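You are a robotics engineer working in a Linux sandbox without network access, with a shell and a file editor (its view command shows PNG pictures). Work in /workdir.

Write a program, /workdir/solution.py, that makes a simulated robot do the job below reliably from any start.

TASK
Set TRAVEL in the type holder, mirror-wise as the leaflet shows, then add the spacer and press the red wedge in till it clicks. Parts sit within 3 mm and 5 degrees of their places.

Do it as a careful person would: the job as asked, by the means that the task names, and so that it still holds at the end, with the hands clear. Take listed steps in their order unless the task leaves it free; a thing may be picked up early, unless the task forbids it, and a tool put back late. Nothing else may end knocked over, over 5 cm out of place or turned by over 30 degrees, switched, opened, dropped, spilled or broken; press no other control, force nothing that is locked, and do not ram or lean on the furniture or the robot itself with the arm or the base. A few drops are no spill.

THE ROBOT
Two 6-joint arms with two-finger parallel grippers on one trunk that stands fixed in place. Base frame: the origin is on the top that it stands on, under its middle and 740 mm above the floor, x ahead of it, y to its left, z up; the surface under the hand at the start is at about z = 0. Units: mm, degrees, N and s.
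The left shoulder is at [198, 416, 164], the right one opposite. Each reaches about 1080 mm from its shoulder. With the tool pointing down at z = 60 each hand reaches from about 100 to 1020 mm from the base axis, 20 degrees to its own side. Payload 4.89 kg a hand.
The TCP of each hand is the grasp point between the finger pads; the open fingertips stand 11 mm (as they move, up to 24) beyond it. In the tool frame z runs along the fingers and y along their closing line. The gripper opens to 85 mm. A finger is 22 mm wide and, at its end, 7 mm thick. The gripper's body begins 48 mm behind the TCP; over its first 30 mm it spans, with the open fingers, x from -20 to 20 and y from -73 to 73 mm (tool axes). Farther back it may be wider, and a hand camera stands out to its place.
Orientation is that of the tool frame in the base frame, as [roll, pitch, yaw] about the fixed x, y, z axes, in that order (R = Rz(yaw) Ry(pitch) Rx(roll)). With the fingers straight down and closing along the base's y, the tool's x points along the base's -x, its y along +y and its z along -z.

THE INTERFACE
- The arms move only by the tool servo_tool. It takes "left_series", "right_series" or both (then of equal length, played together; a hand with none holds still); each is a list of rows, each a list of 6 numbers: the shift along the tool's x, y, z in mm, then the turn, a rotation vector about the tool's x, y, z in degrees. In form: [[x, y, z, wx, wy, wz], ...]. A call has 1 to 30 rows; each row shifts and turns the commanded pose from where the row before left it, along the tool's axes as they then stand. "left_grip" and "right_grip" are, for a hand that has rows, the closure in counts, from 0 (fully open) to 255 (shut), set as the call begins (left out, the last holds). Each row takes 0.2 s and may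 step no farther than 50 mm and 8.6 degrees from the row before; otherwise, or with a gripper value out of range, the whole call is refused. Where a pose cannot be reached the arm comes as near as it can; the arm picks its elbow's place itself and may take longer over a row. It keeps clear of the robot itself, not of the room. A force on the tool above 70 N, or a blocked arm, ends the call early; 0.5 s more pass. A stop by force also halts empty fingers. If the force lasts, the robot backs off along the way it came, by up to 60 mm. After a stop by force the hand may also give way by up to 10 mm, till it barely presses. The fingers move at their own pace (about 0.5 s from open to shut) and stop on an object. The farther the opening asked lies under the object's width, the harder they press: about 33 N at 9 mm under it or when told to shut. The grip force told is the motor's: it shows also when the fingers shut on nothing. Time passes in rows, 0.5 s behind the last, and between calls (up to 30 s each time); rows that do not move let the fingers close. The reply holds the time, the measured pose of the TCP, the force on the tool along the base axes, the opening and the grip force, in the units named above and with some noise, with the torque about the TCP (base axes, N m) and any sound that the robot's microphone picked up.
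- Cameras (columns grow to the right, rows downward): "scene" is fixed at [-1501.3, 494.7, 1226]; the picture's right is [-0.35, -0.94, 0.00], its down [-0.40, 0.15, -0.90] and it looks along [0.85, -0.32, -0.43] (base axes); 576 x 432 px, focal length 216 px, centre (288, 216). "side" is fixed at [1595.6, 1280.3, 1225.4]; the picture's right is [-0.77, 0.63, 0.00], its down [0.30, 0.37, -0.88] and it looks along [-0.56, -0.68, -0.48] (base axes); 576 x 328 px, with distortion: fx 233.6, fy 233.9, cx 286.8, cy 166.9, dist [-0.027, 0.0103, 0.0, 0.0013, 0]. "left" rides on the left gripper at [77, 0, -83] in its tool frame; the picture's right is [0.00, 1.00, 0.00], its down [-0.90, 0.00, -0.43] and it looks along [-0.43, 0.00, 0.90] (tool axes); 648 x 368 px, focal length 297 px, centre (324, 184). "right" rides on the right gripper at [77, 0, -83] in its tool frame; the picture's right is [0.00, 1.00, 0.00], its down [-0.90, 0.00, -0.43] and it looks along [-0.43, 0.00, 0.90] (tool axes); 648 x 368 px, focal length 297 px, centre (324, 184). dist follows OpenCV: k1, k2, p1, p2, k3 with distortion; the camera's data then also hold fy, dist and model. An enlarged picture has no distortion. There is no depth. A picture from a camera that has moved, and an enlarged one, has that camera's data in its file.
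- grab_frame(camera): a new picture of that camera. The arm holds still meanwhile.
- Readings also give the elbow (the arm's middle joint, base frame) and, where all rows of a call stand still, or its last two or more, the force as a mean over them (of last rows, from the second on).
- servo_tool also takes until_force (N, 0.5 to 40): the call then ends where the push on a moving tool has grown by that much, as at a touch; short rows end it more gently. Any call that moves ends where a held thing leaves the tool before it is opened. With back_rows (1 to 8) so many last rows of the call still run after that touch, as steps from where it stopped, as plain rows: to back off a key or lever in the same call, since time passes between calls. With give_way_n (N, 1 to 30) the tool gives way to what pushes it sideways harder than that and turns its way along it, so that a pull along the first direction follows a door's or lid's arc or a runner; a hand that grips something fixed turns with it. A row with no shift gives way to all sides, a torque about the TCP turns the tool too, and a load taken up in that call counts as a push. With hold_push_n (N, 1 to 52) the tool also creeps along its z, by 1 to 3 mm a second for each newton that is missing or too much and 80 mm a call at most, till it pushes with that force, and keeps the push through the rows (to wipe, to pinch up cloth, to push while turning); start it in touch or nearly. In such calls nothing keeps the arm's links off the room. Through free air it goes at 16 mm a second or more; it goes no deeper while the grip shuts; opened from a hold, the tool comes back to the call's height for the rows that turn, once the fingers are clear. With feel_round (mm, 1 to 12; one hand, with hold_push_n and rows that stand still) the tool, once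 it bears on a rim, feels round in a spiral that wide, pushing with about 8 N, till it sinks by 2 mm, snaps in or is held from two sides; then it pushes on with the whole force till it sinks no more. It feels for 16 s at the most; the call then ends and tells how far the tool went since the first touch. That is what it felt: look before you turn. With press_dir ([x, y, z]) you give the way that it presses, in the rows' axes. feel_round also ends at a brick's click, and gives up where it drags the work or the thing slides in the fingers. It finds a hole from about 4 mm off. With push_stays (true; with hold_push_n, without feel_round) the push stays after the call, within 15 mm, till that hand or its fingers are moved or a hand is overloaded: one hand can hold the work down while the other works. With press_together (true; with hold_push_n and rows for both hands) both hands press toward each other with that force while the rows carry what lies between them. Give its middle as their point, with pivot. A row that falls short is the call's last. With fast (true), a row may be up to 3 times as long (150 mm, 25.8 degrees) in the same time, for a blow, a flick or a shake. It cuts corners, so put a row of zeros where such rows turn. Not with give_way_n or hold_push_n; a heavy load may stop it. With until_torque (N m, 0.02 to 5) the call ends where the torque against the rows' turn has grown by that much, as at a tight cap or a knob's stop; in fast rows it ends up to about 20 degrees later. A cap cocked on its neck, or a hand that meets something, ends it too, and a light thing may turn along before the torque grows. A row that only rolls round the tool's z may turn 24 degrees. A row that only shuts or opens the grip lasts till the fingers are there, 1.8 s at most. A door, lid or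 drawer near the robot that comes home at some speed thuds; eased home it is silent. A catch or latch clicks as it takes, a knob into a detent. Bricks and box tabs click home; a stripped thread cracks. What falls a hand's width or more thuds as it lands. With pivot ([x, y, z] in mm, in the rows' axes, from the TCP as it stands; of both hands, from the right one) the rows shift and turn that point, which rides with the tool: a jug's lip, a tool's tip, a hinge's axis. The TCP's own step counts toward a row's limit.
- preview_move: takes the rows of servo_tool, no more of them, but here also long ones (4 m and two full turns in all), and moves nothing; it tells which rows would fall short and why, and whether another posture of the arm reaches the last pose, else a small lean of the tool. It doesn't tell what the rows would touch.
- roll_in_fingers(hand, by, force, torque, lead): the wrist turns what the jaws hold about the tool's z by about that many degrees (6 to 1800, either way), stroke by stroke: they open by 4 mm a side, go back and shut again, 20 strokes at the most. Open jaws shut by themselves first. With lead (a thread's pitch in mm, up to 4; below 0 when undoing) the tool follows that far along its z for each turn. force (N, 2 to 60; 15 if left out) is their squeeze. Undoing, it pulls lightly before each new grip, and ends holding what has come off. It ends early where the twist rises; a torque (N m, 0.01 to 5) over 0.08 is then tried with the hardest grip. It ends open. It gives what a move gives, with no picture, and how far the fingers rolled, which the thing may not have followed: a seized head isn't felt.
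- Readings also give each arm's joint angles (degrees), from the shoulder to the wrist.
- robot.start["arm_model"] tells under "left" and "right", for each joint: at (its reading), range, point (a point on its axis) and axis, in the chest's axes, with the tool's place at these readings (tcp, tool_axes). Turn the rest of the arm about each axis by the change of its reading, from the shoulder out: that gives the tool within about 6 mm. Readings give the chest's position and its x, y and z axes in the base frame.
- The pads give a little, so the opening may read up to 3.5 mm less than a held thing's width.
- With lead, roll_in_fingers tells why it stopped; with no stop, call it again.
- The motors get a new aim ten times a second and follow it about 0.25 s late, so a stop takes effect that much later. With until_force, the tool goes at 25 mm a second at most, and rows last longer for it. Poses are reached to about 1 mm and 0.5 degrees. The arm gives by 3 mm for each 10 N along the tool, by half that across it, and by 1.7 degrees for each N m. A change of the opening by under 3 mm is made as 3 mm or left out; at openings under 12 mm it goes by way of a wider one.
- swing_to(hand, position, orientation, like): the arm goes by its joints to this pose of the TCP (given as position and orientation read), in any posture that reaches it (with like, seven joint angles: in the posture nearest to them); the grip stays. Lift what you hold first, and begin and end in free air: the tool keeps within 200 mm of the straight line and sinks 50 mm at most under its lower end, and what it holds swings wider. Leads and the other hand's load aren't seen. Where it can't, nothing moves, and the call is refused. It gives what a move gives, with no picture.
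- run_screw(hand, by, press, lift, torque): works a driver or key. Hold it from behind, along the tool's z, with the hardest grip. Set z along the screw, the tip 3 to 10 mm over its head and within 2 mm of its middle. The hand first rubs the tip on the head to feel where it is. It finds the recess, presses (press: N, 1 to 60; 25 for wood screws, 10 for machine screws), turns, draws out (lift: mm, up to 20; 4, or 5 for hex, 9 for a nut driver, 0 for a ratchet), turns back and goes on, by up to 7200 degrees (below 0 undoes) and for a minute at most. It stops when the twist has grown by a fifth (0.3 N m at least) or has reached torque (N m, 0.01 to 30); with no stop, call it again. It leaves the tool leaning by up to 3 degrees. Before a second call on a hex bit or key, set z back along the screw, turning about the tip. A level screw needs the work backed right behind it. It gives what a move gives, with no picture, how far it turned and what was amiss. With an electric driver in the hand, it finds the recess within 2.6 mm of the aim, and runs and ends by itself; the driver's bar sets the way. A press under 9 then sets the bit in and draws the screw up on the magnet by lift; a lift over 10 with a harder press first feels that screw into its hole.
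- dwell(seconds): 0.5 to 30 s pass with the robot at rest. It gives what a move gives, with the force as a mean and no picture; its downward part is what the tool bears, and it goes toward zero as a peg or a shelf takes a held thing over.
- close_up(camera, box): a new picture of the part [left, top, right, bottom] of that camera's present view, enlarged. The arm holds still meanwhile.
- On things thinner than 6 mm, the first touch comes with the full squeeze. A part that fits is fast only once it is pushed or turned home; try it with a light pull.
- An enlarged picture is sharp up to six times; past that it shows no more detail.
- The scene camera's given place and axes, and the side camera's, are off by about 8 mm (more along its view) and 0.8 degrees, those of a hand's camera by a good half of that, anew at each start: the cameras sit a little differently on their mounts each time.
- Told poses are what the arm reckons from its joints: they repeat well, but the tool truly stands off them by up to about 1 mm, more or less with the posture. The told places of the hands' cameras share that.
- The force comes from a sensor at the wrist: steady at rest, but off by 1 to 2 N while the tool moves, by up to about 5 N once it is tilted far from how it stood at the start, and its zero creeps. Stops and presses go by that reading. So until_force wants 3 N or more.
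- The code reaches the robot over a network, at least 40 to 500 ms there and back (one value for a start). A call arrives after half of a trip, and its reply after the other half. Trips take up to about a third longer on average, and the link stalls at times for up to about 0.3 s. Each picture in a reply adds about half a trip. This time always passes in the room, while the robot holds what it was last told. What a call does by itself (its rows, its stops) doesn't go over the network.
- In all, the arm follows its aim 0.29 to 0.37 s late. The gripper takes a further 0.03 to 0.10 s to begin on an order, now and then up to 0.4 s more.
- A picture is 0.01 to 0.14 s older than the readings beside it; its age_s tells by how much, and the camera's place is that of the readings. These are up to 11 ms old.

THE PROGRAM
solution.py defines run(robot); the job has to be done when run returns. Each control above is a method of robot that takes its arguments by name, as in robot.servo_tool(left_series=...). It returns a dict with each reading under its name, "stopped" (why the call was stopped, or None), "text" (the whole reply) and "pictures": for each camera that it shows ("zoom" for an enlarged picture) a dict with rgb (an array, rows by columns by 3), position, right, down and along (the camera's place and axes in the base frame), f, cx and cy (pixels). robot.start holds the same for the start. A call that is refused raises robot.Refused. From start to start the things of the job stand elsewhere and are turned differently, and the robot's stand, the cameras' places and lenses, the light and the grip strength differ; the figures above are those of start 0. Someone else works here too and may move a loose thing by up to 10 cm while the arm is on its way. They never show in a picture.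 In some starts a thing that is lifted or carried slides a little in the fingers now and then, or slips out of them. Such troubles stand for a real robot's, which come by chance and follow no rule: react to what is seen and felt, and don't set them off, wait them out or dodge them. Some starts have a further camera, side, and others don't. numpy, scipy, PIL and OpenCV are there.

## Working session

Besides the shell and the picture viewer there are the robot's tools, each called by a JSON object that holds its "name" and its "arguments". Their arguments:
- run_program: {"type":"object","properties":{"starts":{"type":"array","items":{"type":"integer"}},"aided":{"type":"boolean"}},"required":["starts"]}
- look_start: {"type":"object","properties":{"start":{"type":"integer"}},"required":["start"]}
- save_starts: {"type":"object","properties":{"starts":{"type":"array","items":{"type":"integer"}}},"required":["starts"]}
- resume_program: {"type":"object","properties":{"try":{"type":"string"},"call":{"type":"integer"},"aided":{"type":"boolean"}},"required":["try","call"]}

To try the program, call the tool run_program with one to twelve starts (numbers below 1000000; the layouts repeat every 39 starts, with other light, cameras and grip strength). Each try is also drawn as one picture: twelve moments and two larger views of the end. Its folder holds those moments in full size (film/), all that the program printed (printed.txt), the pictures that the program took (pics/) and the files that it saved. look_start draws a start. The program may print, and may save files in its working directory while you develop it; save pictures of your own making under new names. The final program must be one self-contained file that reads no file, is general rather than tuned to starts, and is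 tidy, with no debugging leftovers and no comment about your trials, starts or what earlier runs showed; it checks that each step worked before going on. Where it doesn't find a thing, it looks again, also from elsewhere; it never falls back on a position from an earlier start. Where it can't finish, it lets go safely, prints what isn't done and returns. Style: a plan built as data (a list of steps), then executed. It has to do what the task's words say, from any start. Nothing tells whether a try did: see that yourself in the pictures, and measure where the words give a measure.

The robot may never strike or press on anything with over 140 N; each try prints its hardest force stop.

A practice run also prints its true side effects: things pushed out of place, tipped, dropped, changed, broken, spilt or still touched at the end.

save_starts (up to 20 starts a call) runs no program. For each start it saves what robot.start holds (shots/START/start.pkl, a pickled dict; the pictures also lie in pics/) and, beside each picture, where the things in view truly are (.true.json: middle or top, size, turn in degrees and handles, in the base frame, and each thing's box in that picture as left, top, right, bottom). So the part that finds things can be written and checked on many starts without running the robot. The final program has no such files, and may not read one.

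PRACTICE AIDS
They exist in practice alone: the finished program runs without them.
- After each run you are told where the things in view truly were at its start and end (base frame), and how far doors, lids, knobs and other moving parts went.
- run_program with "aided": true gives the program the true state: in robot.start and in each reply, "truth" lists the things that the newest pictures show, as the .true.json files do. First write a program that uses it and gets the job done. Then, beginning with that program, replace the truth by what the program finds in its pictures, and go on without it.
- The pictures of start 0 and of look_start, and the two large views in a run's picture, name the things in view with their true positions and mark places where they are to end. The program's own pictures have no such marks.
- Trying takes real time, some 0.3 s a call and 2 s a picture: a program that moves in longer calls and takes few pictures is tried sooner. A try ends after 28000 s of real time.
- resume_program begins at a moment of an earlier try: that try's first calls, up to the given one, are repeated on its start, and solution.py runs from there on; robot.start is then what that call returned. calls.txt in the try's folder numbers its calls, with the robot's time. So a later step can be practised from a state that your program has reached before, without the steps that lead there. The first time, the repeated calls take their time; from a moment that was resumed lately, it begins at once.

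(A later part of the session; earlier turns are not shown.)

```bash
cd /workdir && cat src/d_scene.py src/e_arm.py
```

```text
# ---------------------------------------------------------------- what stands on the table

Care = namedtuple('Care', 'reach gap intrusion')
CARES = (Care(8, 1.5, 0), Care(4, 1.2, 25), Care(4, 0.3, 60), Care(1, 0.3, 120), Care(1, -1, 300))
CELL, MAP_CORNER, TALLEST, FOREARM_CLEAR = 10.0, np.array([-500.0, -700.0]), 300.0, 170.0
CELLS = MAP_CORNER + CELL * np.moveaxis(np.indices((150, 190)), 0, -1)


def grown(hull, margin):
    """A hull's corners with a level margin round them."""
    return np.vstack([hull + (margin * np.cos(a), margin * np.sin(a), 0) for a in np.radians(range(0, 360, 45))])


class Room:
    """The free room over the table: known things as upright boxes, all else as a map of heights."""

    def __init__(self, hulls, table, heights, swings):
        self.table, self.heights, self.swings = table, heights, swings
        boxes = [cv2.minAreaRect(np.float32(hull[:, :2])) for hull in hulls]
        self.axes = np.reshape([turn('z', angle)[:2, :2].T for _, _, angle in boxes], (-1, 2))
        self.middles = (self.axes * np.repeat([box[0] for box in boxes], 2, axis=0).reshape(-1, 2)).sum(1)
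        self.halves = np.ravel([box[1] for box in boxes]) / 2
        self.tops = np.array([hull[:, 2].max() for hull in hulls])

    def apart(self, points):
        """Each point's distance from the known things; negative inside."""
        beside = np.abs(points[:, :2] @ self.axes.T - self.middles) - self.halves
        apart = np.maximum(np.maximum(beside[:, ::2], beside[:, 1::2]), points[:, 2:] - self.tops)
        return apart.min(1, initial=np.inf)

    def gap(self, points):
        """The least distance of the points from the table and the known things, up to 15 mm."""
        low = points[points[:, 2] < self.tops.max(initial=0) + 15]
        return min(self.apart(low).min(initial=15), points[:, 2].min() - self.table)

    def intrusion(self, points):
        """How deep the points reach into room that was not seen to be empty."""
        cells = np.clip(np.round((points[:, :2] - MAP_CORNER) / CELL), 0, np.array(self.heights.shape) - 1)
        return (self.heights[tuple(cells.astype(int).T)] - points[:, 2]).max()

    def margins(self, side, tool, outline, least_reach=-np.inf):
        """How near the arm comes to the robot itself and to known things, and how deep it reaches into unseen room."""
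        joints = joints_for(side, tool)
        if joints[0] > self.swings[side] or np.any(joints != np.clip(joints, *JOINT_RANGE.T)):
            return Care(-np.inf, 0, 0)
        balls, hand = arm_balls(side, joints), apply(tool, outline)
        if (reach := self_margin(side, balls, hand)) < least_reach:
            return Care(reach, 0, 0)
        forearm = balls[FOREARM_BALLS, None] + BALL_RADII[FOREARM_BALLS, None, None] * UNDERSIDE
        forearm = forearm[forearm[..., 2] < FOREARM_CLEAR]
        return Care(reach, self.gap(np.vstack([hand, forearm])), self.intrusion(np.vstack([hand, forearm - 25 * UP])))

    def allows(self, side, tool, opening, care):
        reach, gap, intrusion = self.margins(side, tool, hand_points(round(opening)), care.reach)
        return reach >= care.reach and gap >= care.gap and intrusion <= care.intrusion

    def way_out(self, load, hand):
        """The level shift that takes a load from under or beside other things before it is lifted."""
        for distance in (0, 4, 8, 12):
            shifts = [way for way in grown(np.zeros((1, 3)), distance) if self.apart(load + way).min() > 2.5]
            if shifts:
                return max(shifts, key=lambda way: self.apart(np.vstack([load, hand]) + way).min())
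        return np.zeros(3)

    def hides(self, points, eye):
        toward = (eye - points) / np.linalg.norm(eye - points, axis=1, keepdims=True)
        rays = points[:, None] + np.array([1.5, 4, 8, 13, 19, 26])[:, None] * toward[:, None]
        return (self.apart(rays.reshape(-1, 3)) < -0.2).reshape(rays.shape[:2]).any(1)


class Scene:
    """Where things were last seen.  Spares are the hulls of letters that the word does not need."""

    def __init__(self):
        self.holder, self.places, self.spares, self.pictures = None, {}, [], []
        self.heights = np.full(CELLS.shape[:2], TALLEST)
        self.bare, self.case = np.zeros(CELLS.shape[:2], bool), []

    @property
    def table(self):
        return 0.0 if self.holder is None else self.holder[2, 3] - RIM_HEIGHT

    def holder_hulls(self):
        return [] if self.holder is None else [apply(self.holder, box_corners(*box)) for box in HOLDER_BOXES]

    def part_hulls(self, without=None):
        return [apply(at, part.corners) for part, at in self.places.items() if part is not without]

    def room(self, without=None):
        hulls = self.holder_hulls() + self.part_hulls(without) + self.spares
        return Room(hulls, self.table, self.heights, {side: self.swing(side) for side in MIRROR})

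    def swing(self, side):
        """How far an arm may turn inward: where the table goes on behind it, things may stand in its shoulder's way."""
        behind = CELLS - apply(MIRROR[side], ARM_FOOT)[:2]
        return 5 if self.bare[(behind[..., 0] < -360) & (np.abs(behind[..., 1]) < 300)].sum() > 100 else 180

    def is_set(self, part, at=None, along=4.5):
        """Whether the part, as last seen or at that pose, stands in the channel within so far of its place."""
        at = self.places.get(part) if at is None else at
        return at is not None and any(
            np.all(np.abs(difference(self.holder @ part.place, at @ alike)) < (along, 2.5, 2.5, 4, 4, 4))
            for alike in part.alike)

    def chart(self):
        """Map how tall unknown things may be: room is empty where the table or the type case shows through it."""
        known = [grown(hull, 8) for hull in self.holder_hulls() + self.part_hulls() + self.spares]
        levels = np.arange(0, TALLEST + 1, 15)
        points = np.stack([np.dstack([CELLS, np.full(CELLS.shape[:2], self.table + z)]) for z in levels], axis=2)
        empty = np.zeros(points.shape[:3], bool)
        empty[..., -1] = True
        for picture in self.pictures:
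            case = cv2.dilate(picture.wooden, None) * picture.silhouette(self.case)
            through = (picture.green + case + picture.silhouette(known) > 0) * picture.past_robot
            pixels = picture.project(points)
            empty |= sample(cv2.erode(through, np.ones((5, 5))), pixels) > 0.5
            self.bare |= sample(picture.green * picture.past_robot, pixels[:, :, 0]) > 0.5
        tall = ndimage.maximum_filter(levels[empty.argmax(2)], 3)
        self.heights = self.table + np.where(tall > 0, tall, -TALLEST)

    def new_things(self, pairs):
        """The middles of unknown things round the holder, from pairs of an earlier and a present picture."""
        grid = apply(self.holder, np.moveaxis(np.mgrid[-110:190:2.5, -80:80:2.5, -36:40:2.5], 0, -1))
        points, room = grid.reshape(-1, 3), self.room()
        known = [grown(hull, 1.5) for hull in self.part_hulls() + self.spares]
        votes = np.zeros(len(points))
        for before, now in pairs:
            changed = now.changes(before, self.holder[2, 3] - 15)
            votes += sample((3 * changed - 2) * now.in_view * (1 - now.silhouette(known)), now.project(points))
        mass = ndimage.gaussian_filter((votes.clip(0) * (room.apart(points) > 0)).reshape(grid.shape[:3]), 2.5)
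        peaks = (mass == ndimage.maximum_filter(mass, 9)) & (mass > 0.4)
        return grid[peaks][np.argsort(-mass[peaks])][:4]

    def free_spots(self, without):
        """Places on the bare table with room round them, the handiest first."""
        points = np.column_stack([CELLS.reshape(-1, 2), np.full(self.bare.size, self.table)])
        room = np.minimum(ndimage.distance_transform_edt(self.bare).ravel() * CELL, self.room(without).apart(points))
        far = np.linalg.norm(points - self.holder[:3, 3], axis=1)
        merit = np.where(room > 40, np.minimum(room, 80) - 0.2 * far, -np.inf)
        spots = []
        while len(spots) < 8 and merit.max() > -np.inf:
            spots.append(points[merit.argmax(), :2])
            merit[np.linalg.norm(points[:, :2] - spots[-1], axis=1) < 70] = -np.inf
        return spots


# ---------------------------------------------------------------- moving

ROW_STEP, ROW_TURN, MOST_ROWS = 36.0, 7.5, 30
TRAVEL_LEVELS = (0, 110, 150, 220, 300, 400)


def in_rows(poses, step=ROW_STEP):
    """The poses after the first, with others put between them so that each is one row from the last."""
    result = []
    for a, b in zip(poses, poses[1:]):
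        six = difference(a, b)
        count = int(max(np.linalg.norm(six[:3]) / step, np.linalg.norm(six[3:]) / ROW_TURN)) + 1
        result += [a @ twist(six * k / count) for k in range(1, count + 1)]
    return result


def way_between(side, start, goal, level):
    """Up to the level, over by the joints, and down."""
    ends = [raised(end, max(level - end[2, 3], 0)) for end in (start, goal)]
    joints = [joints_for(side, end) for end in ends]
    count = int(np.abs(joints[1] - joints[0]).max() / 6) + 2
    over = [tool_at(side, angles) for angles in np.linspace(*joints, count)]
    for tool, height in zip(over, np.linspace(ends[0][2, 3], ends[1][2, 3], count)):
        tool[2, 3] = height
    return in_rows([start] + over + [goal])


def detours(side, start, goal):
    """Ways that lead by a point aside."""
    chance, joints = np.random.default_rng(0), [joints_for(side, end) for end in (start, goal)]
    for _ in range(200):
        aside = tool_at(side, joints[0] + chance.uniform(0.1, 0.9) * (joints[1] - joints[0]))
        aside = shift(*chance.normal(0, 130, 2), chance.uniform(110, 400) - aside[2, 3]) @ aside
        first, second = chance.uniform(0, aside[2, 3], 2)
        yield way_between(side, start, aside, first) + way_between(side, aside, goal, second)


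def safest_way(side, start, goal, danger, climbing):
    """The way with the least danger, and of those the lowest; a detour only where no direct way is safe."""
    direct = [way_between(side, start, goal, level) for level in TRAVEL_LEVELS]
    unavoidable, best, least = 3 * (danger(start) + danger(goal)) + 20, None, np.inf
    for number, way in enumerate(itertools.chain(direct, detours(side, start, goal))):
        effort = climbing * sum(tool[2, 3] for tool in way)
        costs = itertools.takewhile(lambda cost: cost < least, itertools.accumulate(map(danger, way), initial=effort))
        if len(costs := list(costs)) > len(way):
            best, least, safe = way, costs[-1], costs[-1] - effort < unavoidable
        if safe and number >= len(direct) - 1:
            break
    return best


class Arm:
    """One arm with its gripper and camera.  aim is the pose that it has been told to hold."""

    def __init__(self, robot, side):
        self.robot, self.side = robot, side
        self.correction, self.calibrated, self.sounds = np.zeros(6), False, set()
        self.read(robot.start)
        self.aim = self.tool

    def read(self, reply):
        rotation = Rotation.from_euler('xyz', reply[self.side + '_orientation'], degrees=True)
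        self.tool = pose(rotation.as_matrix(), reply[self.side + '_position'])
        self.force = np.array(reply[self.side + '_wrist_force'])
        self.opening = reply[self.side + '_gripper_width']
        self.sounds.add(str(reply.get('heard')))

    def send(self, poses, opening=None, **options):
        """One call of the servo; gives why it was stopped, if it was."""
        options[self.side + '_series'] = [difference(a, b).tolist() for a, b in zip([self.aim] + poses, poses)]
        if opening is not None:
            options[self.side + '_grip'] = int(np.clip(round(3 * (FULL_OPENING - opening)), 0, 255))
        try:
            reply = self.robot.servo_tool(**options)
        except self.robot.Refused as refusal:
            raise Trouble(f'a move was refused: {refusal}')
        self.read(reply)
        self.aim = self.tool if reply['stopped'] else poses[-1]
        return reply['stopped']

    def follow(self, poses, opening=None, touch=None):
        """Run through the poses; with touch (N), end at a touch and tell whether there was one."""
        for first in range(0, len(poses), MOST_ROWS):
            stopped = self.send(poses[first:first + MOST_ROWS], opening, **({'until_force': touch} if touch else {}))
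            if stopped and touch and 'force on the tool' in stopped:
                return True
            if stopped or not is_near(self.aim, self.tool, 10 if touch else 6, 2.5):
                self.aim = self.tool
                if not stopped:
                    raise OutOfReach('the arm fell short of its aim')
                raise Trouble(stopped) if 'held thing' in stopped else Hindered(stopped)
            self.aim = self.aim @ twist(0.4 * difference(self.aim, self.tool))
        return False

    def line(self, goal, step=ROW_STEP, **options):
        return self.follow(in_rows([self.aim, goal], step), **options)

    def grip(self, opening):
        self.follow([self.aim], opening)

    def travel(self, goal, room, opening=None, load=np.empty((0, 3))):
        """Go to the goal by a way that keeps clear; load is what it holds, in the tool frame."""
        outline, snags = np.vstack([hand_points(round(self.opening)), load]), []
        widens = opening is not None and opening > self.opening + 2

        def danger(tool):
            reach, gap, intrusion = room.margins(self.side, tool, outline)
            return (10 * np.clip(6 - reach, 0, 100) + 20 * max(8 - gap, 0) + 3 * max(intrusion + 10, 0)
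                    + 300 * sum(np.linalg.norm(difference(tool, snag)) < 30 for snag in snags))

        while len(snags) < 4:
            way = safest_way(self.side, self.aim, goal, danger, 0.02 if len(load) else 0.0001)
            with contextlib.suppress(OutOfReach):
                self.follow(way, None if widens else opening)
                return self.grip(opening) if widens else None
            reached = np.argmin([np.linalg.norm(difference(self.tool, tool)) for tool in way])
            if reached >= len(way) - 2:
                break
            snags.append(way[reached + 1])
            with contextlib.suppress(OutOfReach):
                self.line(way[max(reached - 1, 0)])
        raise OutOfReach('the arm cannot get there')

    def visit(self, view, room):
        """Go as near to that view as the arm can."""
        with contextlib.suppress(OutOfReach):
            self.travel(view, room, FULL_OPENING)

    def look(self):
        data = self.robot.grab_frame(camera=self.side)['pictures'][self.side]
        return Picture(data, self.side, self.correction, self.tool, self.opening)

    def close_up(self, points, margin):
        """An enlarged picture of these points and a margin (mm) round them."""
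        eye = self.tool @ CAMERA_POSE @ twist(self.correction)
        local = apply(np.linalg.inv(eye), points)
        depth = np.maximum(local[:, 2:], 20)
        low = (PICTURE_SIZE / 2 + FOCAL * (local[:, :2] - margin) / depth).min(0)
        high = (PICTURE_SIZE / 2 + FOCAL * (local[:, :2] + margin) / depth).max(0)
        half = PICTURE_SIZE / 2 * np.clip(((high - low) / PICTURE_SIZE).max(), 1 / 6, 1)
        middle = np.clip((low + high) / 2, half, PICTURE_SIZE - half)
        reply = self.robot.close_up(camera=self.side, box=np.r_[middle - half, middle + half].tolist())
        return Picture(reply['pictures']['zoom'], self.side, self.correction, self.tool, self.opening)

    def views_of(self, point, room, count, distances=(200, 300)):
        """Poses from which to see the point, as unlike each other as can be, in the order of the wrist's roll."""
        for care in CARES:
            poses = [looking_at(point, distance, heading, pitch) for distance in distances
                     for pitch in (0, -16, CAMERA_PITCH) for heading in range(0, 360, 30)]
            poses = [tool for tool in poses if room.allows(self.side, tool, FULL_OPENING, care._replace(gap=15))]
            if len(poses) >= count:
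                break
        traits = np.array([np.r_[(point - apply(tool, CAMERA)) / 150, tool[:3, 1] / 2] for tool in poses])
        chosen = [0] if poses else []
        while len(chosen) < min(count, len(poses)):
            chosen.append(cdist(traits, traits[chosen]).min(1).argmax())
        return sorted((poses[k] for k in chosen), key=lambda tool: joints_for(self.side, tool)[5])
```

```bash
cd /workdir && cat src/f_plan.py src/g_look.py
```

```text
# ---------------------------------------------------------------- choosing grips

HOVER = 50.0
FINGER_ROOM = 8.0
STEEPEST_GRIP = 62.0
Grasp = namedtuple('Grasp', 'tool width narrowest cost')
Move = namedtuple('Move', 'side start grasp goal')


def grasp_within(part, approach, closing, limits, asides, cost):
    """The grip from that way whose pads cover most of the part and keep within the (normal, least) limits."""
    axes = np.column_stack([np.cross(closing, approach), closing, approach])
    width = np.ptp(part.corners @ closing)
    aside, depth = (grid.ravel() for grid in np.meshgrid(asides, np.arange(-10, 3.1, 0.25)))
    tcp = part.middle + np.outer(aside, axes[:, 0]) + np.outer(depth - tip_reach(width), approach)
    pad, inner = pad_points(width, 1.0) @ axes.T, (part.inner - part.middle) @ axes
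    cover = ((np.abs(inner[:, 0] - aside[:, None]) < PAD_WIDTH / 2) & (inner[:, 2] < depth[:, None])).mean(1)
    for normal, least in limits:
        cover[tcp @ normal + (pad @ normal).min() < least] = 0
    best = np.argmax(cover + 0.001 * (depth - np.abs(aside)))
    if cover[best] < 0.12:
        return None
    square = any(closing @ face > 0.999 for face in part.closings)
    narrowest = width if square else min(part.width, BODY_DEPTH)
    return Grasp(pose(axes, tcp[best]), width, narrowest, cost + 100 * max(0.3 - cover[best], 0))


@functools.lru_cache(None)
def setting_grasps(part):
    """Grips that leave the pads clear of the rim and of the part before, upright or leaning along the channel."""
    grasps = []
    for lean, side in itertools.product(range(-40, 41, 10), (1, -1)):
        clear = apply(turn('y', max(lean, 0)), (-1, 0, 0))
        limits = [(UP, CHANNEL_DEPTH + 2), (clear, clear @ (part.width / 2, 0, BODY_HEIGHT + RELIEF) + 0.5)]
        grasps.append(grasp_within(part, apply(turn('y', lean), -UP), np.array([0, side, 0]), limits,
                                   np.arange(-15, 15.1, 0.25), abs(lean)))
    return [grasp for grasp in grasps if grasp]


@functools.lru_cache(None)
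def turning_grasps(part, face, onto):
    """Grips that take the part off one face and put it down on the same or a neighbouring one."""
    downs, grasps = np.array([part.faces[face], part.faces[onto]]), []
    limits = [(-down, 2.5 - (part.corners @ down).max()) for down in downs]
    swing = angle_between(*downs) / 2
    for closing in part.closings:
        if swing > 55 or np.abs(downs @ closing).max() > 0.01:
            continue
        for tilt, aside in itertools.product(range(-45, 46, 15), (0, 5, -5, 9, -9)):
            if swing + abs(tilt) < STEEPEST_GRIP:
                approach = apply(twist(np.r_[0, 0, 0, closing * tilt]), downs.sum(0) / np.linalg.norm(downs.sum(0)))
                grasps.append(grasp_within(part, approach, closing, limits, [aside], swing + abs(tilt) + abs(aside)))
    return [grasp for grasp in grasps if grasp]


def pinches(part, at, floors):
    """Grips from any side, square with the part or not, whose pads stay above one of those heights."""
    headings = [np.degrees(np.arctan2(*(at[:2, :3] @ closing)[::-1])) + 90 for closing in part.closings]
    for heading, pitch, floor in itertools.product(headings + list(range(0, 360, 15)), (0, 25, -25, 45, -45), floors):
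        _, closing, approach = tool_pose((0, 0, 0), heading, pitch)[:3, :3].T @ at[:3, :3]
        if np.ptp(part.corners @ closing) < 30:
            for aside in (0, 7, -7):
                skew = min(angle_between(closing, face) for face in part.closings)
                if grasp := grasp_within(part, approach, closing, [(at[2, :3], floor - at[2, 3])], [aside],
                                         2 * skew + abs(pitch) / 2 + abs(aside)):
                    yield grasp


def pressing_poses(point):
    """Poses that put the lowest part of the shut fingertips on the point, with their lean."""
    for lean, heading in itertools.product((0, 15, -15, 30, -30, 45, -45), range(0, 360, 30)):
        tool = tool_pose((0, 0, 0), heading, lean)
        tips = apply(tool, pad_points(0, 1.0))
        yield shift(*(point - tips[tips[:, 2] < tips[:, 2].min() + 0.1].mean(0))) @ tool, abs(lean)


class Planner:
    """Chooses the next move of one part: straight to its place, or first to a free spot for a new grip."""

    def __init__(self, scene, part, side, failures):
        self.scene, self.part, self.failures = scene, part, failures
        self.room, self.spots = scene.room(part), scene.free_spots(part)
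        self.sides = {name: 0 if name == side else 14 for name in MIRROR}
        self.care, self.settings, self.stages = CARES[0], [], {}

    def can_reach(self, side, tool, opening):
        """Whether the hand can come down to that pose, and has not failed there twice."""
        if -tool[2, 2] < np.cos(np.radians(STEEPEST_GRIP)) or abs(tool[2, 1]) > 0.15:
            return False
        misses = [difference(tool, failed) for name, failed in self.failures if name == side]
        return (sum(np.linalg.norm(miss) < 8 for miss in misses) < 2
                and all(self.room.allows(side, raised(tool, height), opening, self.care) for height in (0, HOVER)))

    def can_grip(self, side, at, grasp):
        return self.can_reach(side, at @ grasp.tool, grasp.width + FINGER_ROOM)

    def can_take(self, side, at, grasp):
        """Whether the hand gets at the part there, and the shutting fingers catch nothing else."""
        shut = apply(at @ grasp.tool, hand_points(round(grasp.width - 3)))
        return self.room.gap(shut) > -0.5 and self.can_grip(side, at, grasp)

    def by_cost(self, grasps):
        return sorted(((grasp.cost + extra, side, grasp) for grasp in grasps for side, extra in self.sides.items()),
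                      key=lambda option: option[0])

    def rests(self, face):
        """Poses on the free spots with that face down."""
        return [self.part.resting(self.part.faces[face], *spot, yaw, self.scene.table)
                for spot in self.spots for yaw in range(0, 360, 30)]

    def good_rests(self, face, stops):
        """Those rests from which the part gets to its place with that many more stops."""
        if (face, stops) not in self.stages:
            self.stages[face, stops] = [at for at in self.rests(face) if self.move_from(at, stops)]
        return self.stages[face, stops]

    def move_from(self, at, stops):
        """The first move of a way to the part's place with that many stops, or None."""
        part = self.part
        if stops == 0:
            return next((Move(side, at @ alike, grasp, None) for _, side, grasp in self.settings
                         for alike in part.alike if self.can_take(side, at @ alike, grasp)), None)
        face = part.face_down(at)
        for onto in range(len(part.faces)):
            grasps = turning_grasps(part, face, onto)
            if grasps and (goals := self.good_rests(onto, stops - 1)):
                for _, side, grasp in self.by_cost(grasps):
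                    if self.can_take(side, at, grasp):
                        for goal in goals:
                            if self.can_grip(side, goal, grasp):
                                return Move(side, at, grasp, goal)
        return None

    def move_clear(self, at):
        """A move that takes the part, just as it lies, out of a tight place to a free spot, or None."""
        part, table = self.part, self.scene.table
        floors = [height + self.care.gap + 0.3 for height in (part.lowest(at), table + 8, table + RIM_HEIGHT)
                  if height > part.lowest(at) - 0.1]
        for _, side, grasp in self.by_cost(pinches(part, at, floors)):
            if self.can_take(side, at, grasp) and (goal := self.spot_for(side, grasp, at)) is not None:
                return Move(side, at, grasp, goal)
        return None

    def spot_for(self, side, grasp, at):
        """A pose on a free spot, leaning as this one does, where the part can be left with that grip; or None."""
        level = raised(at, self.scene.table - self.part.lowest(at))
        goals = (shift(*(spot - at[:2, 3]), 0) @ self.part.swivelled(level, yaw)
                 for spot in self.spots for yaw in range(0, 360, 30))
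        return next((goal for goal in goals if self.can_grip(side, goal, grasp)), None)

    def next_move(self):
        at, place = self.scene.places[self.part], self.scene.holder @ self.part.place
        for self.care in CARES:
            options = [option for option in self.by_cost(setting_grasps(self.part))
                       if self.can_grip(option[1], place, option[2])]
            if options:
                self.settings = [option for option in options if option[0] < options[0][0] + 16]
                break
        for self.care in CARES:
            self.stages = {}
            for stops in range(3):
                if move := self.move_from(at, stops):
                    return move
            if self.care is not CARES[0] and self.room.apart(apply(at, self.part.corners)).min() < 25:
                if move := self.move_clear(at):
                    return move
        return None

    def way_down(self, side, grasp, at):
        """A free spot where the part that was taken at that pose can be left again."""
        for self.care in CARES:
            if (goal := self.spot_for(side, grasp, at)) is not None:
                return goal
        raise Trouble('there is no room to put it down')

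    def press(self, point):
        """The hand and the pose with which to press on the point."""
        options = [(lean + extra, side, tool) for tool, lean in pressing_poses(point)
                   for side, extra in self.sides.items()]
        for self.care in CARES:
            for _, side, tool in sorted(options, key=lambda option: option[0]):
                if self.can_reach(side, tool, 0):
                    return side, tool
        raise Trouble('neither hand can get at it')


# ---------------------------------------------------------------- finding things

SURVEY_HEIGHT = 400.0
SURVEY_VIEWS = [tool_pose((x, y, SURVEY_HEIGHT), heading, CAMERA_PITCH) for x, y, heading in (
    (330, 700, 180), (380, 450, 180), (320, 130, 180), (150, 190, 160), (470, 280, 180), (300, 0, 210),
    (430, 600, 230), (150, 720, 230), (400, 200, 120))]
VIEW_BEHIND = PARKED['right'] @ turn('y', 55)
GOOD_FIT, GOOD_HINT, LEGIBLE = 0.65, 0.55, 0.5


class Finder:
    """The two arms, of which one works while the other is parked, and what they find with their cameras."""

    def __init__(self, robot, parts):
        self.arms = {side: Arm(robot, side) for side in MIRROR}
        self.arm, self.scene, self.empty_holder, self.surveyed = self.arms['left'], Scene(), [], False
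        self.parts, self.letters = parts, [part for part in parts if part.outlines]

    def use(self, side):
        if self.arm.side != side:
            self.arm.travel(PARKED[self.arm.side], self.scene.room())
            self.arm = self.arms[side]
        if not self.arm.calibrated:
            self.calibrate([], 0.5)

    def look_from(self, view):
        """A wide picture from there, which also goes into the map."""
        self.arm.visit(view, self.scene.room())
        self.scene.pictures.append(self.arm.look())
        return self.scene.pictures[-1]

    def find_holder(self):
        scene, found = self.scene, []
        for arm in self.arms.values():
            arm.line(raised(arm.aim, SURVEY_HEIGHT - arm.aim[2, 3]))
        self.arms['right'].visit(VIEW_BEHIND, scene.room())
        scene.pictures.append(self.arms['right'].look())
        self.arms['right'].travel(PARKED['right'], scene.room())
        for number, view in enumerate(SURVEY_VIEWS):
            picture = self.look_from(view)
            for guess, score in holder_guesses(picture):
                if score > 3 and (fit := rim_in(picture, guess)).share > 0.8:
                    found.append((score, guess, (picture, picture.project(apply(fit.at, RIM_CORNERS)))))
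            if found and number >= 2:
                break
        else:
            raise Trouble('the holder is not to be seen')
        guess = max(found, key=lambda entry: entry[0])[1]
        sightings = [sighting for _, at, sighting in found if np.linalg.norm(difference(guess, at)) < 40]
        scene.holder = fit_camera(sightings, guess, 30, self.arm.correction)
        scene.chart()
        self.calibrate(sightings, 30)
        self.empty_holder = scene.pictures[-4:]

    def calibrate(self, sightings, doubt):
        """Look at the holder from several sides to learn how this hand's camera sits on its mount."""
        arm, scene, known, sharp = self.arm, self.scene, self.scene.holder, 0
        for count in (4, 7):
            for view in arm.views_of(known[:3, 3], scene.room(), count):
                self.look_from(view)
                picture = arm.close_up(apply(scene.holder, RIM_CORNERS), 22)
                fit = rim_in(picture, scene.holder)
                corners = apply(fit.at, RIM_CORNERS)
                if fit.share > 0.75 and picture.shows(corners).all():
                    sightings.append((picture, picture.project(corners)))
                    scene.holder, sharp = fit_camera(sightings, known, doubt, arm.correction), sharp + 1
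            if min(sharp, len(sightings)) >= 3:
                arm.calibrated = True
                return scene.chart()
        raise Trouble('the holder does not show clearly enough')

    def survey(self):
        """Look over the table till all the parts are found."""
        scene = self.scene
        for view in SURVEY_VIEWS[1:] + SURVEY_VIEWS[:1]:
            if missing := [part for part in self.parts if part not in scene.places]:
                wide = self.look_from(view)
                if missing[0].outlines:
                    self.read_letters(wide)
                hints = [(part, hint) for part in missing if not part.outlines for hint in self.hints(wide, part)]
                scene.chart()
                for part, (share, point) in hints:
                    if share > GOOD_HINT and part not in scene.places:
                        self.inspect(part, point)
        for part in self.parts:
            if part not in scene.places:
                self.find(part, [])
        for view in self.arm.views_of(np.vstack(scene.case).mean(0), scene.room(), 1, [300]) if scene.case else []:
            self.read_letters(self.look_from(view))
        scene.chart()
        self.surveyed = True

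    def find(self, part, near):
        """Look for a part that is not where it was: first near those points, then everywhere."""
        tried = []
        for point in self.leads(part, near):
            if all(np.linalg.norm(point - other) > 7 for other in tried):
                tried.append(point)
                if self.inspect(part, point):
                    self.read_letters(self.scene.pictures[-1])
                    return self.scene.chart()
        raise Impasse(f'the {part.name} is not to be seen')

    def leads(self, part, near):
        """Points at which the part may be, the likeliest first; the arm looks about for them as they are wanted."""
        scene = self.scene

        def from_views(views):
            for side, view in views:
                self.use(side)
                hints = self.hints(self.look_from(view), part)
                faint.extend(point for share, point in hints if share <= GOOD_HINT)
                yield from (point for share, point in hints if share > GOOD_HINT)

        faint = []
        yield from from_views([(self.arm.side, view) for point in near
                               for view in self.arm.views_of(point, scene.room(), 2, [300])])
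        yield from self.changes_at_holder()
        yield from sorted(faint, key=lambda point: min(np.linalg.norm(point - other) for other in near))[:4]
        faint = []
        yield from from_views(('left', view) for view in SURVEY_VIEWS)
        yield from faint
        for spare in list(scene.spares) if part.outlines else []:
            others = scene.spares = [hull for hull in scene.spares if hull is not spare]
            yield spare.mean(0)
            scene.spares = others + [spare]

    def changes_at_holder(self):
        """Points where something unknown has come to lie on or by the holder since it was empty."""
        self.use('left')
        return self.scene.new_things([(before, self.look_from(before.tool)) for before in self.empty_holder])

    def suggested(self, wide, part, covered=()):
        """Points at which the wide picture's colours suggest such a part, the likeliest first."""
        level = self.scene.table + part.height * 0.7
        return wide.on_level(spots(wide, part, level, [*self.scene.holder_hulls(), *self.scene.part_hulls(), *covered]), level)

    def close_ups(self, wide, points):
        """Those of the points that are in full view, each with a close-up that shows it."""
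        pictures = []
        for point in points:
            around = point + box_corners((-13, -13, -10), (13, 13, 8))
            if wide.shows(around).all():
                if not any(picture.shows(around).all() for picture in pictures):
                    pictures.append(self.arm.close_up(around, 25))
                yield point, max(pictures, key=lambda picture: picture.shows(around).sum())

    def read_letters(self, wide):
        """Note the letters that stand in the type case.  While one of the word's is missing, spares are read again."""
        def apart_from(points, hulls):
            return [hull for hull in hulls if all(np.linalg.norm((hull.mean(0) - point)[:2]) > 13 for point in points)]

        scene, support = self.scene, self.scene.table + CASE_FLOOR
        settled = scene.spares if all(letter in scene.places for letter in self.letters) else []
        in_case = [point for point in self.suggested(wide, self.letters[0], settled)
                   if sample(wide.wooden, wide.project(grown(point[None], 19))).mean() > 0.58]
        for point, picture in self.close_ups(wide, in_case[:20]):
            fits = {part: match_resting([picture], part, point, part.faces[:1], support) for part in self.letters}
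            part = max(fits, key=lambda part: legibility(picture, part, fits[part].at))
            if legibility(picture, part, fits[part].at) > LEGIBLE:
                scene.places.setdefault(part, fits[part].at)
            else:
                part = max(fits, key=lambda part: fits[part].share)
                body = refine([picture], part.body_edges, fits[part].at, (2, 2, 0, 0, 0, 8))
                if body.share < 0.55:
                    continue
                scene.spares = apart_from([point], scene.spares) + [grown(apply(body.at, part.corners), 1.5)]
            scene.case.append(grown(apply(fits[part].at, part.corners), 70))
        scene.spares = apart_from([hull.mean(0) for hull in scene.part_hulls()], scene.spares)

    def hints(self, wide, part):
        """Points where the colours suggest the part, each with how well its shape fits there, the best first."""
        scene, hints = self.scene, []
        for point, picture in self.close_ups(wide, self.suggested(wide, part, scene.spares)[:3]):
            fit = match_resting([picture], part, point, part.faces, scene.table, scene.room().hides)
            hints.append((fit.share, apply(fit.at, part.middle) if fit.share > GOOD_HINT else point))
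        return sorted(hints, key=lambda hint: -hint[0])

    def inspect(self, part, point):
        """Look at the point from several sides, note the part if it is there, and tell whether it is."""
        scene, pictures, hidden = self.scene, [], self.scene.room().hides
        for view in self.arm.views_of(point, scene.room(), 4):
            self.look_from(view)
            pictures.append(self.arm.close_up(point[None], 28))
        if not pictures:
            return False
        fit = best_of(match_resting(pictures, part, point, part.faces, scene.table + support, hidden)
                      for support in (0, CASE_FLOOR))
        if fit.share < 0.85:
            fit = best_of([fit, match_tumbled(pictures, part, point, hidden)])
        if found := fit.evidence > 30 and any(self.confirms(picture, part, fit) for picture in pictures):
            scene.places[part] = right_end_up(pictures, part, fit.at)
        return found

    @staticmethod
    def confirms(picture, part, fit):
        face_up = part.outlines and fit.at[2, 2] > 0.9
        return legibility(picture, part, fit.at) > LEGIBLE if face_up else fit.share > GOOD_FIT

    def resight(self, part, expected, picture=None):
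        """Note where the part is if it shows at or close to that pose, and tell whether it does."""
        scene, hidden = self.scene, self.scene.room(part).hides
        picture = picture or self.arm.close_up(apply(expected, part.corners), 10)
        if scene.is_set(part, expected, along=np.inf):
            poses = search([picture], part.edges, [expected], 5, 1.25, scene.holder[None, :3, 0])
            fit = best_fit([picture], part, [expected] + poses, hidden, (2, 0.5, 0.3, 0, 0, 1), axes=scene.holder[:3, :3])
        else:
            poses = [part.swivelled(expected, yaw) for yaw in range(-15, 16, 5)]
            poses = [expected] + search([picture], part.edges, poses, 7.5, 1.25)[:3]
            fit = best_fit([picture], part, poses, hidden)
            if abs(fit.at[2, 2]) > 0.9:
                fit = fit._replace(at=right_end_up([picture], part, fit.at))
            if part.outlines and (fit.share < 0.9 or not self.confirms(picture, part, fit)):
                other = match_resting([picture], part, apply(expected, part.middle), part.faces, part.lowest(expected), hidden)
                fit = other if other.evidence > fit.evidence + 12 else fit
        if found := self.confirms(picture, part, fit):
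            scene.places[part] = fit.at
        return found
```

```bash
cd /workdir && cat src/h_job.py; cat dev/trace.py; cat dev/env.py dev/lg.sh dev/show.py
```

```text
# ---------------------------------------------------------------- doing the job

SETTING_GAP = 3.0
OVER_SLOT = 36.0
HARDEST_PRESS = 58.0
SQUEEZE = 12.0


class Job(Finder):
    """The skills that the plan is made of."""

    def __init__(self, robot, parts):
        super().__init__(robot, parts)
        self.held, self.working_at, self.failures, self.traces = None, None, [], {}
        self.disturbed, self.checked, self.clicked = False, 0, False

    def attempt(self, name, action):
        """Run the action; print and give the trouble that it meets, if any, and note at which pose that was."""
        self.working_at = None
        try:
            action()
            return None
        except Trouble as trouble:
            print(f'{name}: {trouble}')
            if self.working_at is not None:
                self.failures += [(self.arm.side, self.working_at)] * (2 if isinstance(trouble, Hindered) else 1)
            return trouble

    def planner(self, part):
        return Planner(self.scene, part, self.arm.side, self.failures)

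    def lose(self, part, *points):
        """Forget where the part is, but keep the points near which to look for it."""
        self.scene.places.pop(part, None)
        self.traces[part] = [np.r_[point[:2], self.scene.table + 10] for point in points]

    def expect(self, part, at, what):
        if not self.resight(part, at):
            self.lose(part, at[:3, 3])
            raise Trouble(what)

    def advance(self, part):
        """Move the part one leg of the way to its place."""
        if self.disturbed:
            self.check_row(self.parts.index(part))
        if part not in self.scene.places:
            self.find(part, self.traces[part])
        if self.scene.is_set(part):
            return
        self.checked = min(self.checked, self.parts.index(part))
        if not (move := self.planner(part).next_move()):
            self.lose(part, self.scene.places[part][:3, 3])
            self.failures.clear()
            raise Impasse('no grip will take it to its place')
        self.use(move.side)
        self.pick(part, move.start, move.grasp)
        if move.goal is None:
            self.insert(part, move.grasp)
        else:
            self.put_down(part, move.grasp, move.goal)

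    def carry(self, at):
        """Bring the held part to that pose and note how it sits in the fingers; give the picture and the fit."""
        arm, (part, grasp, taken_from) = self.arm, self.held
        arm.travel(at @ grasp.tool, self.scene.room(part), load=apply(np.linalg.inv(grasp.tool), part.corners))
        self.check_grip()
        at, middle = arm.tool @ np.linalg.inv(grasp.tool), shift(*part.middle)
        picture = arm.close_up(apply(at, part.corners), 32)
        fit = match_held(picture, part, at, arm.tool)
        slid = difference(at @ middle, fit.at @ middle)
        if seen := fit.share > GOOD_FIT and np.linalg.norm(slid[3:]) < 18:
            if np.linalg.norm(slid[:3]) < 2.5 and np.linalg.norm(slid[3:]) < 5:
                slid = np.r_[grasp.tool[:3, 1] * (grasp.tool[:3, 1] @ slid[:3]), 0, 0, 0]
            grasp = grasp._replace(tool=middle @ np.linalg.inv(middle @ twist(slid)) @ grasp.tool)
            self.held = part, grasp, taken_from
        return picture, grasp, seen

    def grips(self):
        return self.held[1].narrowest - 3.6 < self.arm.opening < self.held[1].width + 1.5

    def check_grip(self):
        if not self.grips():
            raise Trouble(f'the fingers are {self.arm.opening:.1f} mm apart: the part is not squarely between them')

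    def pick(self, part, at, grasp):
        arm, opening = self.arm, grasp.width + FINGER_ROOM
        self.working_at = at @ grasp.tool
        arm.travel(raised(self.working_at, HOVER), self.scene.room(), opening)
        self.expect(part, at, 'it is no longer where it was')
        if not is_near(at, self.scene.places[part], 4.5, 6):
            raise Trouble('it has shifted')
        at = self.scene.places[part]
        tool = at @ grasp.tool
        arm.follow(in_rows([arm.aim, raised(tool, HOVER), raised(tool, 30)], 20))
        if arm.line(tool, step=5, touch=5):
            self.lose(part, at[:3, 3])
            raise Trouble('the fingers met something on the way down')
        self.held = part, grasp, at
        arm.grip(grasp.narrowest - SQUEEZE)
        self.check_grip()
        aside = shift(*self.scene.room(part).way_out(apply(at, part.inner), apply(tool, hand_points(round(grasp.width)))))
        arm.follow(in_rows([arm.aim, raised(tool, 3), aside @ raised(tool, 3), aside @ raised(tool, HOVER)], 15))
        self.check_grip()

    def release(self, part, grasp, at):
        """Let go, rise and see that the part stays."""
        self.arm.grip(grasp.width + FINGER_ROOM - 1)
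        self.held, self.scene.places[part] = None, at
        self.arm.line(raised(self.arm.aim, HOVER), step=15)
        self.expect(part, at, 'it did not stay as it was put')

    def put_down(self, part, grasp, at, anyhow=False):
        arm, self.working_at = self.arm, at @ grasp.tool
        _, slid, _ = self.carry(raised(at, HOVER))
        if self.scene.room(part).allows(arm.side, at @ slid.tool, grasp.width + FINGER_ROOM, CARES[2]):
            grasp = slid
        arm.follow(in_rows([arm.aim, raised(at @ grasp.tool, HOVER), raised(at @ grasp.tool, 16)], 20))
        arm.line(raised(at @ grasp.tool, -3), step=2, touch=4)
        if not anyhow and arm.tool[2, 3] > (at @ grasp.tool)[2, 3] + 7:
            raise Trouble('the hand met something before the part stood')
        self.release(part, grasp, at)
        if is_near(at, self.scene.places[part], 2.5, 3):
            self.scene.places[part] = at

    def slot(self, part):
        """Where the part comes to stand, in the holder's frame, behind the one before it."""
        index = self.parts.index(part)
        if index == 0:
            return part.place
        before = self.parts[index - 1]
        seen = apply(np.linalg.inv(self.scene.holder) @ self.scene.places[before], before.middle)
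        return shift(min(seen[0] - before.place[0, 3], 0), 0, 0) @ part.place

    def insert(self, part, grasp):
        """Lower the part into the channel, a little short of its place, and slide it up to the row."""
        arm, is_wedge = self.arm, part is self.parts[-1]
        short = shift(-SETTING_GAP, 0, 0) @ self.slot(part)
        self.working_at = self.scene.holder @ part.place @ grasp.tool
        picture, grasp, seen = self.carry(raised(self.scene.holder @ short, OVER_SLOT))
        if not seen:
            raise Trouble('it has slid too far in the fingers')
        short = short @ grasp.tool
        rim = refine([picture], RIM_EDGES, self.scene.holder, (0.3, 1.5, 0, 0, 0, 0.5))
        holder = rim.at if rim.share > 0.5 else self.scene.holder
        along = holder[:3, 0]
        arm.sounds.clear()
        if is_wedge:
            if arm.line(raised(holder @ short, CHANNEL_DEPTH + 3), step=3, touch=5):
                raise Trouble('it met something above the channel')
            self.slide(along, SETTING_GAP + 8)
            start = shift(*(-0.4 * along)) @ arm.aim
        else:
            start = raised(holder @ short, OVER_SLOT - 6)
        self.lower(start, (holder @ short)[2, 3], holder[:3, 1])
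        if not is_wedge:
            arm.line(raised(arm.aim, 0.5))
            self.slide(along, SETTING_GAP + 7 + part.place[0, 3] - self.slot(part)[0, 3])
        self.release(part, grasp, holder @ part.place)

    def slide(self, along, farthest):
        if not self.arm.line(shift(*(farthest * along)) @ self.arm.aim, step=2, touch=4):
            raise Trouble('it did not come up against the row')

    def lower(self, start, floor, across):
        """Go down till the tool is at the floor's height; where the rim is in the way, try a little aside."""
        arm = self.arm
        for aside in (0, 0.6, -0.6, 1.2, -1.2):
            top = shift(*(aside * across)) @ start
            arm.follow(in_rows([arm.aim, raised(arm.aim, top[2, 3] - arm.aim[2, 3]), top], 10))
            arm.line(raised(top, floor - 2.5 - top[2, 3]), step=3, touch=5)
            above = arm.tool[2, 3] - floor
            if above < 7.5:
                return
            if above > CHANNEL_DEPTH + 5:
                break
            start = raised(start, floor + above + 4 - start[2, 3])
        raise Trouble(f'it stopped {above:.0f} mm above the bottom of the channel')

    def check_row(self, count):
        """See that the first so many parts stand in their places."""
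        scene, unseen = self.scene, self.parts[:count]
        self.disturbed = False
        for view in self.arm.views_of(scene.holder[:3, 3], scene.room(), 4):
            if unseen:
                self.arm.visit(view, scene.room())
                picture = self.arm.close_up(apply(scene.holder, RIM_CORNERS), 8)
                unseen = [part for part in unseen
                          if not (self.resight(part, scene.holder @ part.place, picture) and scene.is_set(part))]
        for part in unseen:
            self.lose(part, scene.holder[:3, 3])
        if unseen:
            raise Trouble('not in place: ' + ', '.join(part.name for part in unseen))
        self.checked = count

    def press(self, wedge):
        """Push on the wedge's head with the shut fingers till it clicks."""
        if 'snap' not in self.arm.sounds:
            head = apply(self.scene.places[wedge], (0, 0, wedge.height))
            side, self.working_at = self.planner(wedge).press(head)
            self.use(side)
            arm, tool = self.arm, self.working_at
            arm.travel(raised(tool, HOVER), self.scene.room(), 0)
            self.expect(wedge, self.scene.places[wedge], 'the wedge is no longer in its place')
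            tool = shift(*(apply(self.scene.places[wedge], (0, 0, wedge.height)) - head)) @ tool
            arm.line(raised(tool, 8), step=20)
            arm.sounds.clear()
            idle = arm.force[2]
            for _ in range(30):
                if 'snap' in arm.sounds or abs(arm.force[2] - idle) > HARDEST_PRESS or arm.send([raised(arm.aim, -1.5)]):
                    break
            arm.line(raised(tool, HOVER), step=15)
        self.clicked = 'snap' in self.arm.sounds
        if not self.clicked:
            raise Trouble('it did not click')

    def recover(self):
        """After a trouble: rise clear, and put down whatever is still in the hand."""
        arm = self.arm
        if self.held:
            part, grasp, taken_from = self.held
            self.disturbed = self.disturbed or np.linalg.norm(arm.tool[:2, 3] - self.scene.holder[:2, 3]) < 150
            if not self.grips() and (arm.opening < grasp.width or arm.tool[2, 3] < (taken_from @ grasp.tool)[2, 3] + 5):
                self.let_go()
        arm.line(raised(arm.aim, max(self.scene.table + 110 - arm.aim[2, 3], 0)), step=15)
        if self.held:
            spot = self.planner(part).way_down(arm.side, grasp, taken_from)
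            self.put_down(part, grasp, spot, anyhow=True)

    def let_go(self):
        part, grasp, taken_from = self.held
        self.held = None
        self.lose(part, self.arm.tool[:3, 3], taken_from[:3, 3])
        self.arm.grip(max(self.arm.opening, grasp.width) + FINGER_ROOM - 1)

    def leave(self):
        """Take the hand clear; if it still holds something, first let that down where it is."""
        arm = self.arm
        if self.held:
            with contextlib.suppress(Trouble):
                arm.line(raised(arm.aim, self.scene.table - arm.aim[2, 3]), step=4, touch=5)
            self.let_go()
        arm.line(raised(arm.aim, max(self.scene.table + 150 - arm.aim[2, 3], 0)))


Step = namedtuple('Step', 'name action is_done tries')


def make_plan(job):
    *row, wedge = job.parts

    def setting(part):
        return Step(f'set the {part.name}', lambda: job.advance(part), lambda: job.clicked or job.scene.is_set(part), 30)

    def checking(name, count):
        return Step(name, lambda: job.check_row(count), lambda: job.checked >= count, 4)

    return [
        Step('find the holder', job.find_holder, lambda: job.arms['left'].calibrated, 2),
        Step('find the parts', job.survey, lambda: job.surveyed, 2),
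        *[setting(part) for part in row],
        checking('check the word and the spacer', len(row)),
        setting(wedge),
        Step('press the wedge in till it clicks', lambda: job.press(wedge), lambda: job.clicked, 4),
        checking('check the locked holder', len(job.parts)),
    ]


def run(robot):
    job = Job(robot, make_parts())
    plan, tried = make_plan(job), Counter()
    while (step := next((step for step in plan if not step.is_done()), None)) and tried[step.name] < step.tries:
        trouble = job.attempt(step.name, step.action)
        tried[step.name] += 10 if isinstance(trouble, Impasse) else 1
        if trouble and all(job.attempt('recover', job.recover) for _ in range(4)):
            job.attempt('let go', job.leave)
    job.attempt('take the hands clear', job.leave)
    undone = [step.name for step in plan if not step.is_done()]
    print('Not done: ' + '; '.join(undone) if undone else f'{WORD} is set and the wedge has clicked in.')


# ---- development tracing
import pickle, time, traceback, warnings; warnings.simplefilter("ignore")
LOG=[]; PICS=[]; JOB=[]; T0=time.time()
def note(*a): LOG.append('%6.1f '%(time.time()-T0)+' '.join(str(x) for x in a))
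np.set_printoptions(suppress=True,linewidth=200,precision=2)
_pinit=Picture.__init__
def _rec(self,data,side,correction,tool,opening):
    _pinit(self,data,side,correction,tool,opening); self.n=len(PICS)
    d={k:v for k,v in data.items() if k!='rgb'}; d['png']=cv2.imencode('.png',self.rgb)[1]
    PICS.append(dict(data=d,tool=tool,opening=opening,correction=correction,side='left' if correction is JOB[0].arms['left'].correction else 'right')); note('   pic',self.n,'f',round(self.focal))
Picture.__init__=_rec
def short(x):
    if isinstance(x,Part): return x.name
    if isinstance(x,Picture): return 'pic%d'%x.n
    if isinstance(x,Fit): return 'Fit(%s %.2f %s)'%(short(x.at),x.share,x.evidence)
    if isinstance(x,Grasp): return 'G(%s w%.0f c%.0f)'%(short(x.tool),x.width,x.cost)
    if isinstance(x,np.ndarray) and x.shape==(4,4): return '%s%s'%(x[:3,3].round(1),Rotation.from_matrix(x[:3,:3]).as_euler('xyz',degrees=True).round(1))
    if isinstance(x,(list,tuple)): return '['+','.join(short(y) for y in x[:8])+']'
    if isinstance(x,float): return '%.2f'%x
    return str(x) if not callable(x) else ''
def wrap(owner,name,after=False):
    f=owner[name] if isinstance(owner,dict) else getattr(owner,name)
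    def g(*a,**k):
        args=' '.join(short(x) for x in a if not isinstance(x,(Finder,Planner,Arm,Scene)))
        if not after: note(name,args)
        r=f(*a,**k)
        if after: note('  ',name,args,'->',short(r))
        return r
    if isinstance(owner,dict): owner[name]=g
    else: setattr(owner,name,g)
for n in 'advance pick insert put_down release press check_row recover leave lose'.split(): wrap(Job,n)
for n in 'find inspect read_letters'.split(): wrap(Finder,n)
wrap(Scene,'new_things',True)
for n in 'hints resight'.split(): wrap(Finder,n,True)
wrap(Planner,'next_move',True); wrap(globals(),'rim_in',True); wrap(globals(),'fit_camera',True)
_mh=match_held
def match_held(picture,part,at,tool):
    f=_mh(picture,part,at,tool); note('   held',short(picture),part.name,'%.2f'%f.share,difference(at@shift(*part.middle),f.at@shift(*part.middle)))
    H=JOB[0].scene.holder
    if np.linalg.norm(at[:2,3]-H[:2,3])<75:
        r=refine([picture], RIM_EDGES, H, (0.3, 1.5, 0, 0, 0, 0.5)); note('   rim %.2f'%r.share,r.evidence,difference(H,r.at))
    return f
_conf=Finder.confirms
def conf(picture,part,fit):
    r=_conf(picture,part,fit); H=JOB[0].scene.holder
    note('     confirms',short(picture),part.name,short(fit),'leg %.2f'%legibility(picture,part,fit.at) if part.outlines else '',r,difference(H@part.place,fit.at) if np.linalg.norm(fit.at[:3,3]-H[:3,3])<70 else ''); return r
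Finder.confirms=staticmethod(conf)
_send=Arm.send
def send(self,poses,opening=None,**o):
    r=_send(self,poses,opening,**o); job=JOB[0]; extra=''
    if job.held and job.scene.holder is not None:
        part,grasp,_=job.held; d=difference(job.scene.holder@part.place,self.tool@np.linalg.inv(grasp.tool))
        if np.linalg.norm(d[:3])<45: extra='slot %s'%d[:3]
    note('     send',self.side,len(poses),'open',opening,o,'->',short(self.tool),'miss',difference(poses[-1],self.tool)[:3].round(1),'F',self.force,'w',self.opening,extra,r or '',self.sounds-{'None'} or '')
    return r
Arm.send=send
_att=Job.attempt
SNAPS={}; CALLS=[0]
def snapshot():
    j=JOB[0]; sc=j.scene; nm=lambda d:{p.name:v for p,v in d.items()}
    SNAPS[CALLS[0]]=pickle.dumps(dict(holder=sc.holder,places=nm(sc.places),spares=sc.spares,case=sc.case,heights=sc.heights,bare=sc.bare,pictures=[p.n for p in sc.pictures],side=j.arm.side,
        arms={s:(a.correction,a.calibrated,a.aim,a.sounds) for s,a in j.arms.items()},traces=nm(j.traces),flat={k:getattr(j,k) for k in ('failures','surveyed','checked','clicked')}))
def restore(j,run,call):
    d=pickle.load(open('/workdir/runs/%s/trace.pkl'%run,'rb')); s=pickle.loads(d['snaps'][call]); sc=j.scene; P={p.name:p for p in j.parts}; CALLS[0]=call
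    sc.holder,sc.spares,sc.case,sc.heights,sc.bare=[s[k] for k in 'holder spares case heights bare'.split()]
    sc.places={P[k]:v for k,v in s['places'].items()}; j.traces={P[k]:v for k,v in s['traces'].items()}; j.__dict__.update(s['flat']); j.arm=j.arms[s['side']]
    for k,a in j.arms.items(): a.correction[:],a.calibrated,a.aim,a.sounds=s['arms'][k]
    for n in s['pictures']:
        e=d['pics'][n]; data=dict(e['data']); data['rgb']=cv2.imdecode(data.pop('png'),1); sc.pictures.append(Picture(data,e['side'],j.arms[e['side']].correction,e['tool'],e['opening']))
class Counted:
    def __init__(s,r): s.r=r
    def __getattr__(s,k):
        v=getattr(s.r,k)
        if k in ('start','Refused'): return v
        def g(**a): CALLS[0]+=1; return v(**a)
        return g
def attempt(self,name,action):
    if not JOB[0].held: snapshot()
    note('STEP',name,'call',CALLS[0])
    def act():
        try: action()
        except Trouble as e: note('TROUBLE',name,e); raise
    return _att(self,name,act)
Job.attempt=attempt
_jinit=Job.__init__
def jinit(self,*a):
    JOB.append(self); _jinit(self,*a)
    if 'RESUME' in globals(): restore(self,*RESUME)
Job.__init__=jinit
_run=run
def run(robot):
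    try: _run(Counted(robot))
    except Exception: note(traceback.format_exc()); print(traceback.format_exc()[-700:])
    finally:
        open('log.txt','w').write('\n'.join(LOG)); sc=JOB[0].scene
        pickle.dump(dict(snaps=SNAPS,pics=PICS,holder=sc.holder,places={p.name:a for p,a in sc.places.items()},spares=sc.spares,heights=sc.heights,bare=sc.bare),open('trace.pkl','wb'))
        print('%d pics %.0fs swing %d'%(len(PICS),time.time()-T0,sc.swing('right')))
import pickle,glob,time,sys,os
sys.path.insert(0,'/workdir/dev')
from util import m, load
for f in sorted(glob.glob('/workdir/src/*.py')): exec(compile(open(f).read(),f,'exec'))
np.set_printoptions(suppress=True,linewidth=170,precision=2)
def draw(pic,edges,at,im=None,col=(255,255,0)):
    im=pic.rgb.copy() if im is None else im
    sh,px,n=pic.edge_view(edges,at)
    for p in px: cv2.circle(im,tuple((p*8).round().astype(int)),7,col,-1,cv2.LINE_AA,3)
    return im
def yaw_of(T): return np.degrees(np.arctan2(T[1,0],T[0,0]))
def g1(start):
    d=load(sorted(glob.glob('/workdir/runs/*_start%d/g1.pkl'%start))[-1])
    d['pics']=[(e['tag'],Picture(e['data'],'left',d['correction'],e['tool'],e['opening'])) for e in d['log']]
    return d
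G1=[1,24,3,10,23,27,13,19,35,7]
def trace(run):
    d=load(glob.glob('/workdir/runs/%s/trace.pkl'%run)[-1])
    class L:
        def __getitem__(s,k):
            e=d['pics'][k]; data=dict(e['data']); data['rgb']=cv2.imdecode(data['png'],1); return Picture(data,e.get('side','left'),e['correction'],e['tool'],e['opening'])
        def __len__(s): return len(d['pics'])
    d['P']=L(); return d
def E(pos,eul): return pose(Rotation.from_euler('xyz',eul,degrees=True).as_matrix(),pos)
PS=make_parts(); PN={p.name:p for p in PS}

def reach_margin(side,tool): return Room([],0,np.full(CELLS.shape[:2],-300.),dict(left=180,right=180)).margins(side,tool,hand_points(25)).reach
#!/bin/bash
# compact log: dev/lg.sh RUN from to
sed -n "$2,$3p" /workdir/runs/$1/log.txt | grep -v "    pic \|  resight" | sed -e 's/stopped in row \([0-9]*\) ([a-z]* hand): /STOP /; s/; the commanded.*//; s/the force on the tool changed.*/touch/; s/ miss \[[^]]*\]//; s/open None //; s/{} //; s/until_force/uf/; s/  */ /g; s/\[ /[/g; s/\. / /g; s/\.\]/]/g' | cut -c1-190
exec(open('/workdir/dev/env.py').read())
d=trace(sys.argv[1]); ks=[int(k) for k in sys.argv[2:]]
m([cv2.putText(d['P'][k].rgb.copy(),str(k),(5,25),0,.8,(255,255,0),2) for k in ks],2 if len(ks)<5 else 3,s=1 if len(ks)<5 else .75)
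```

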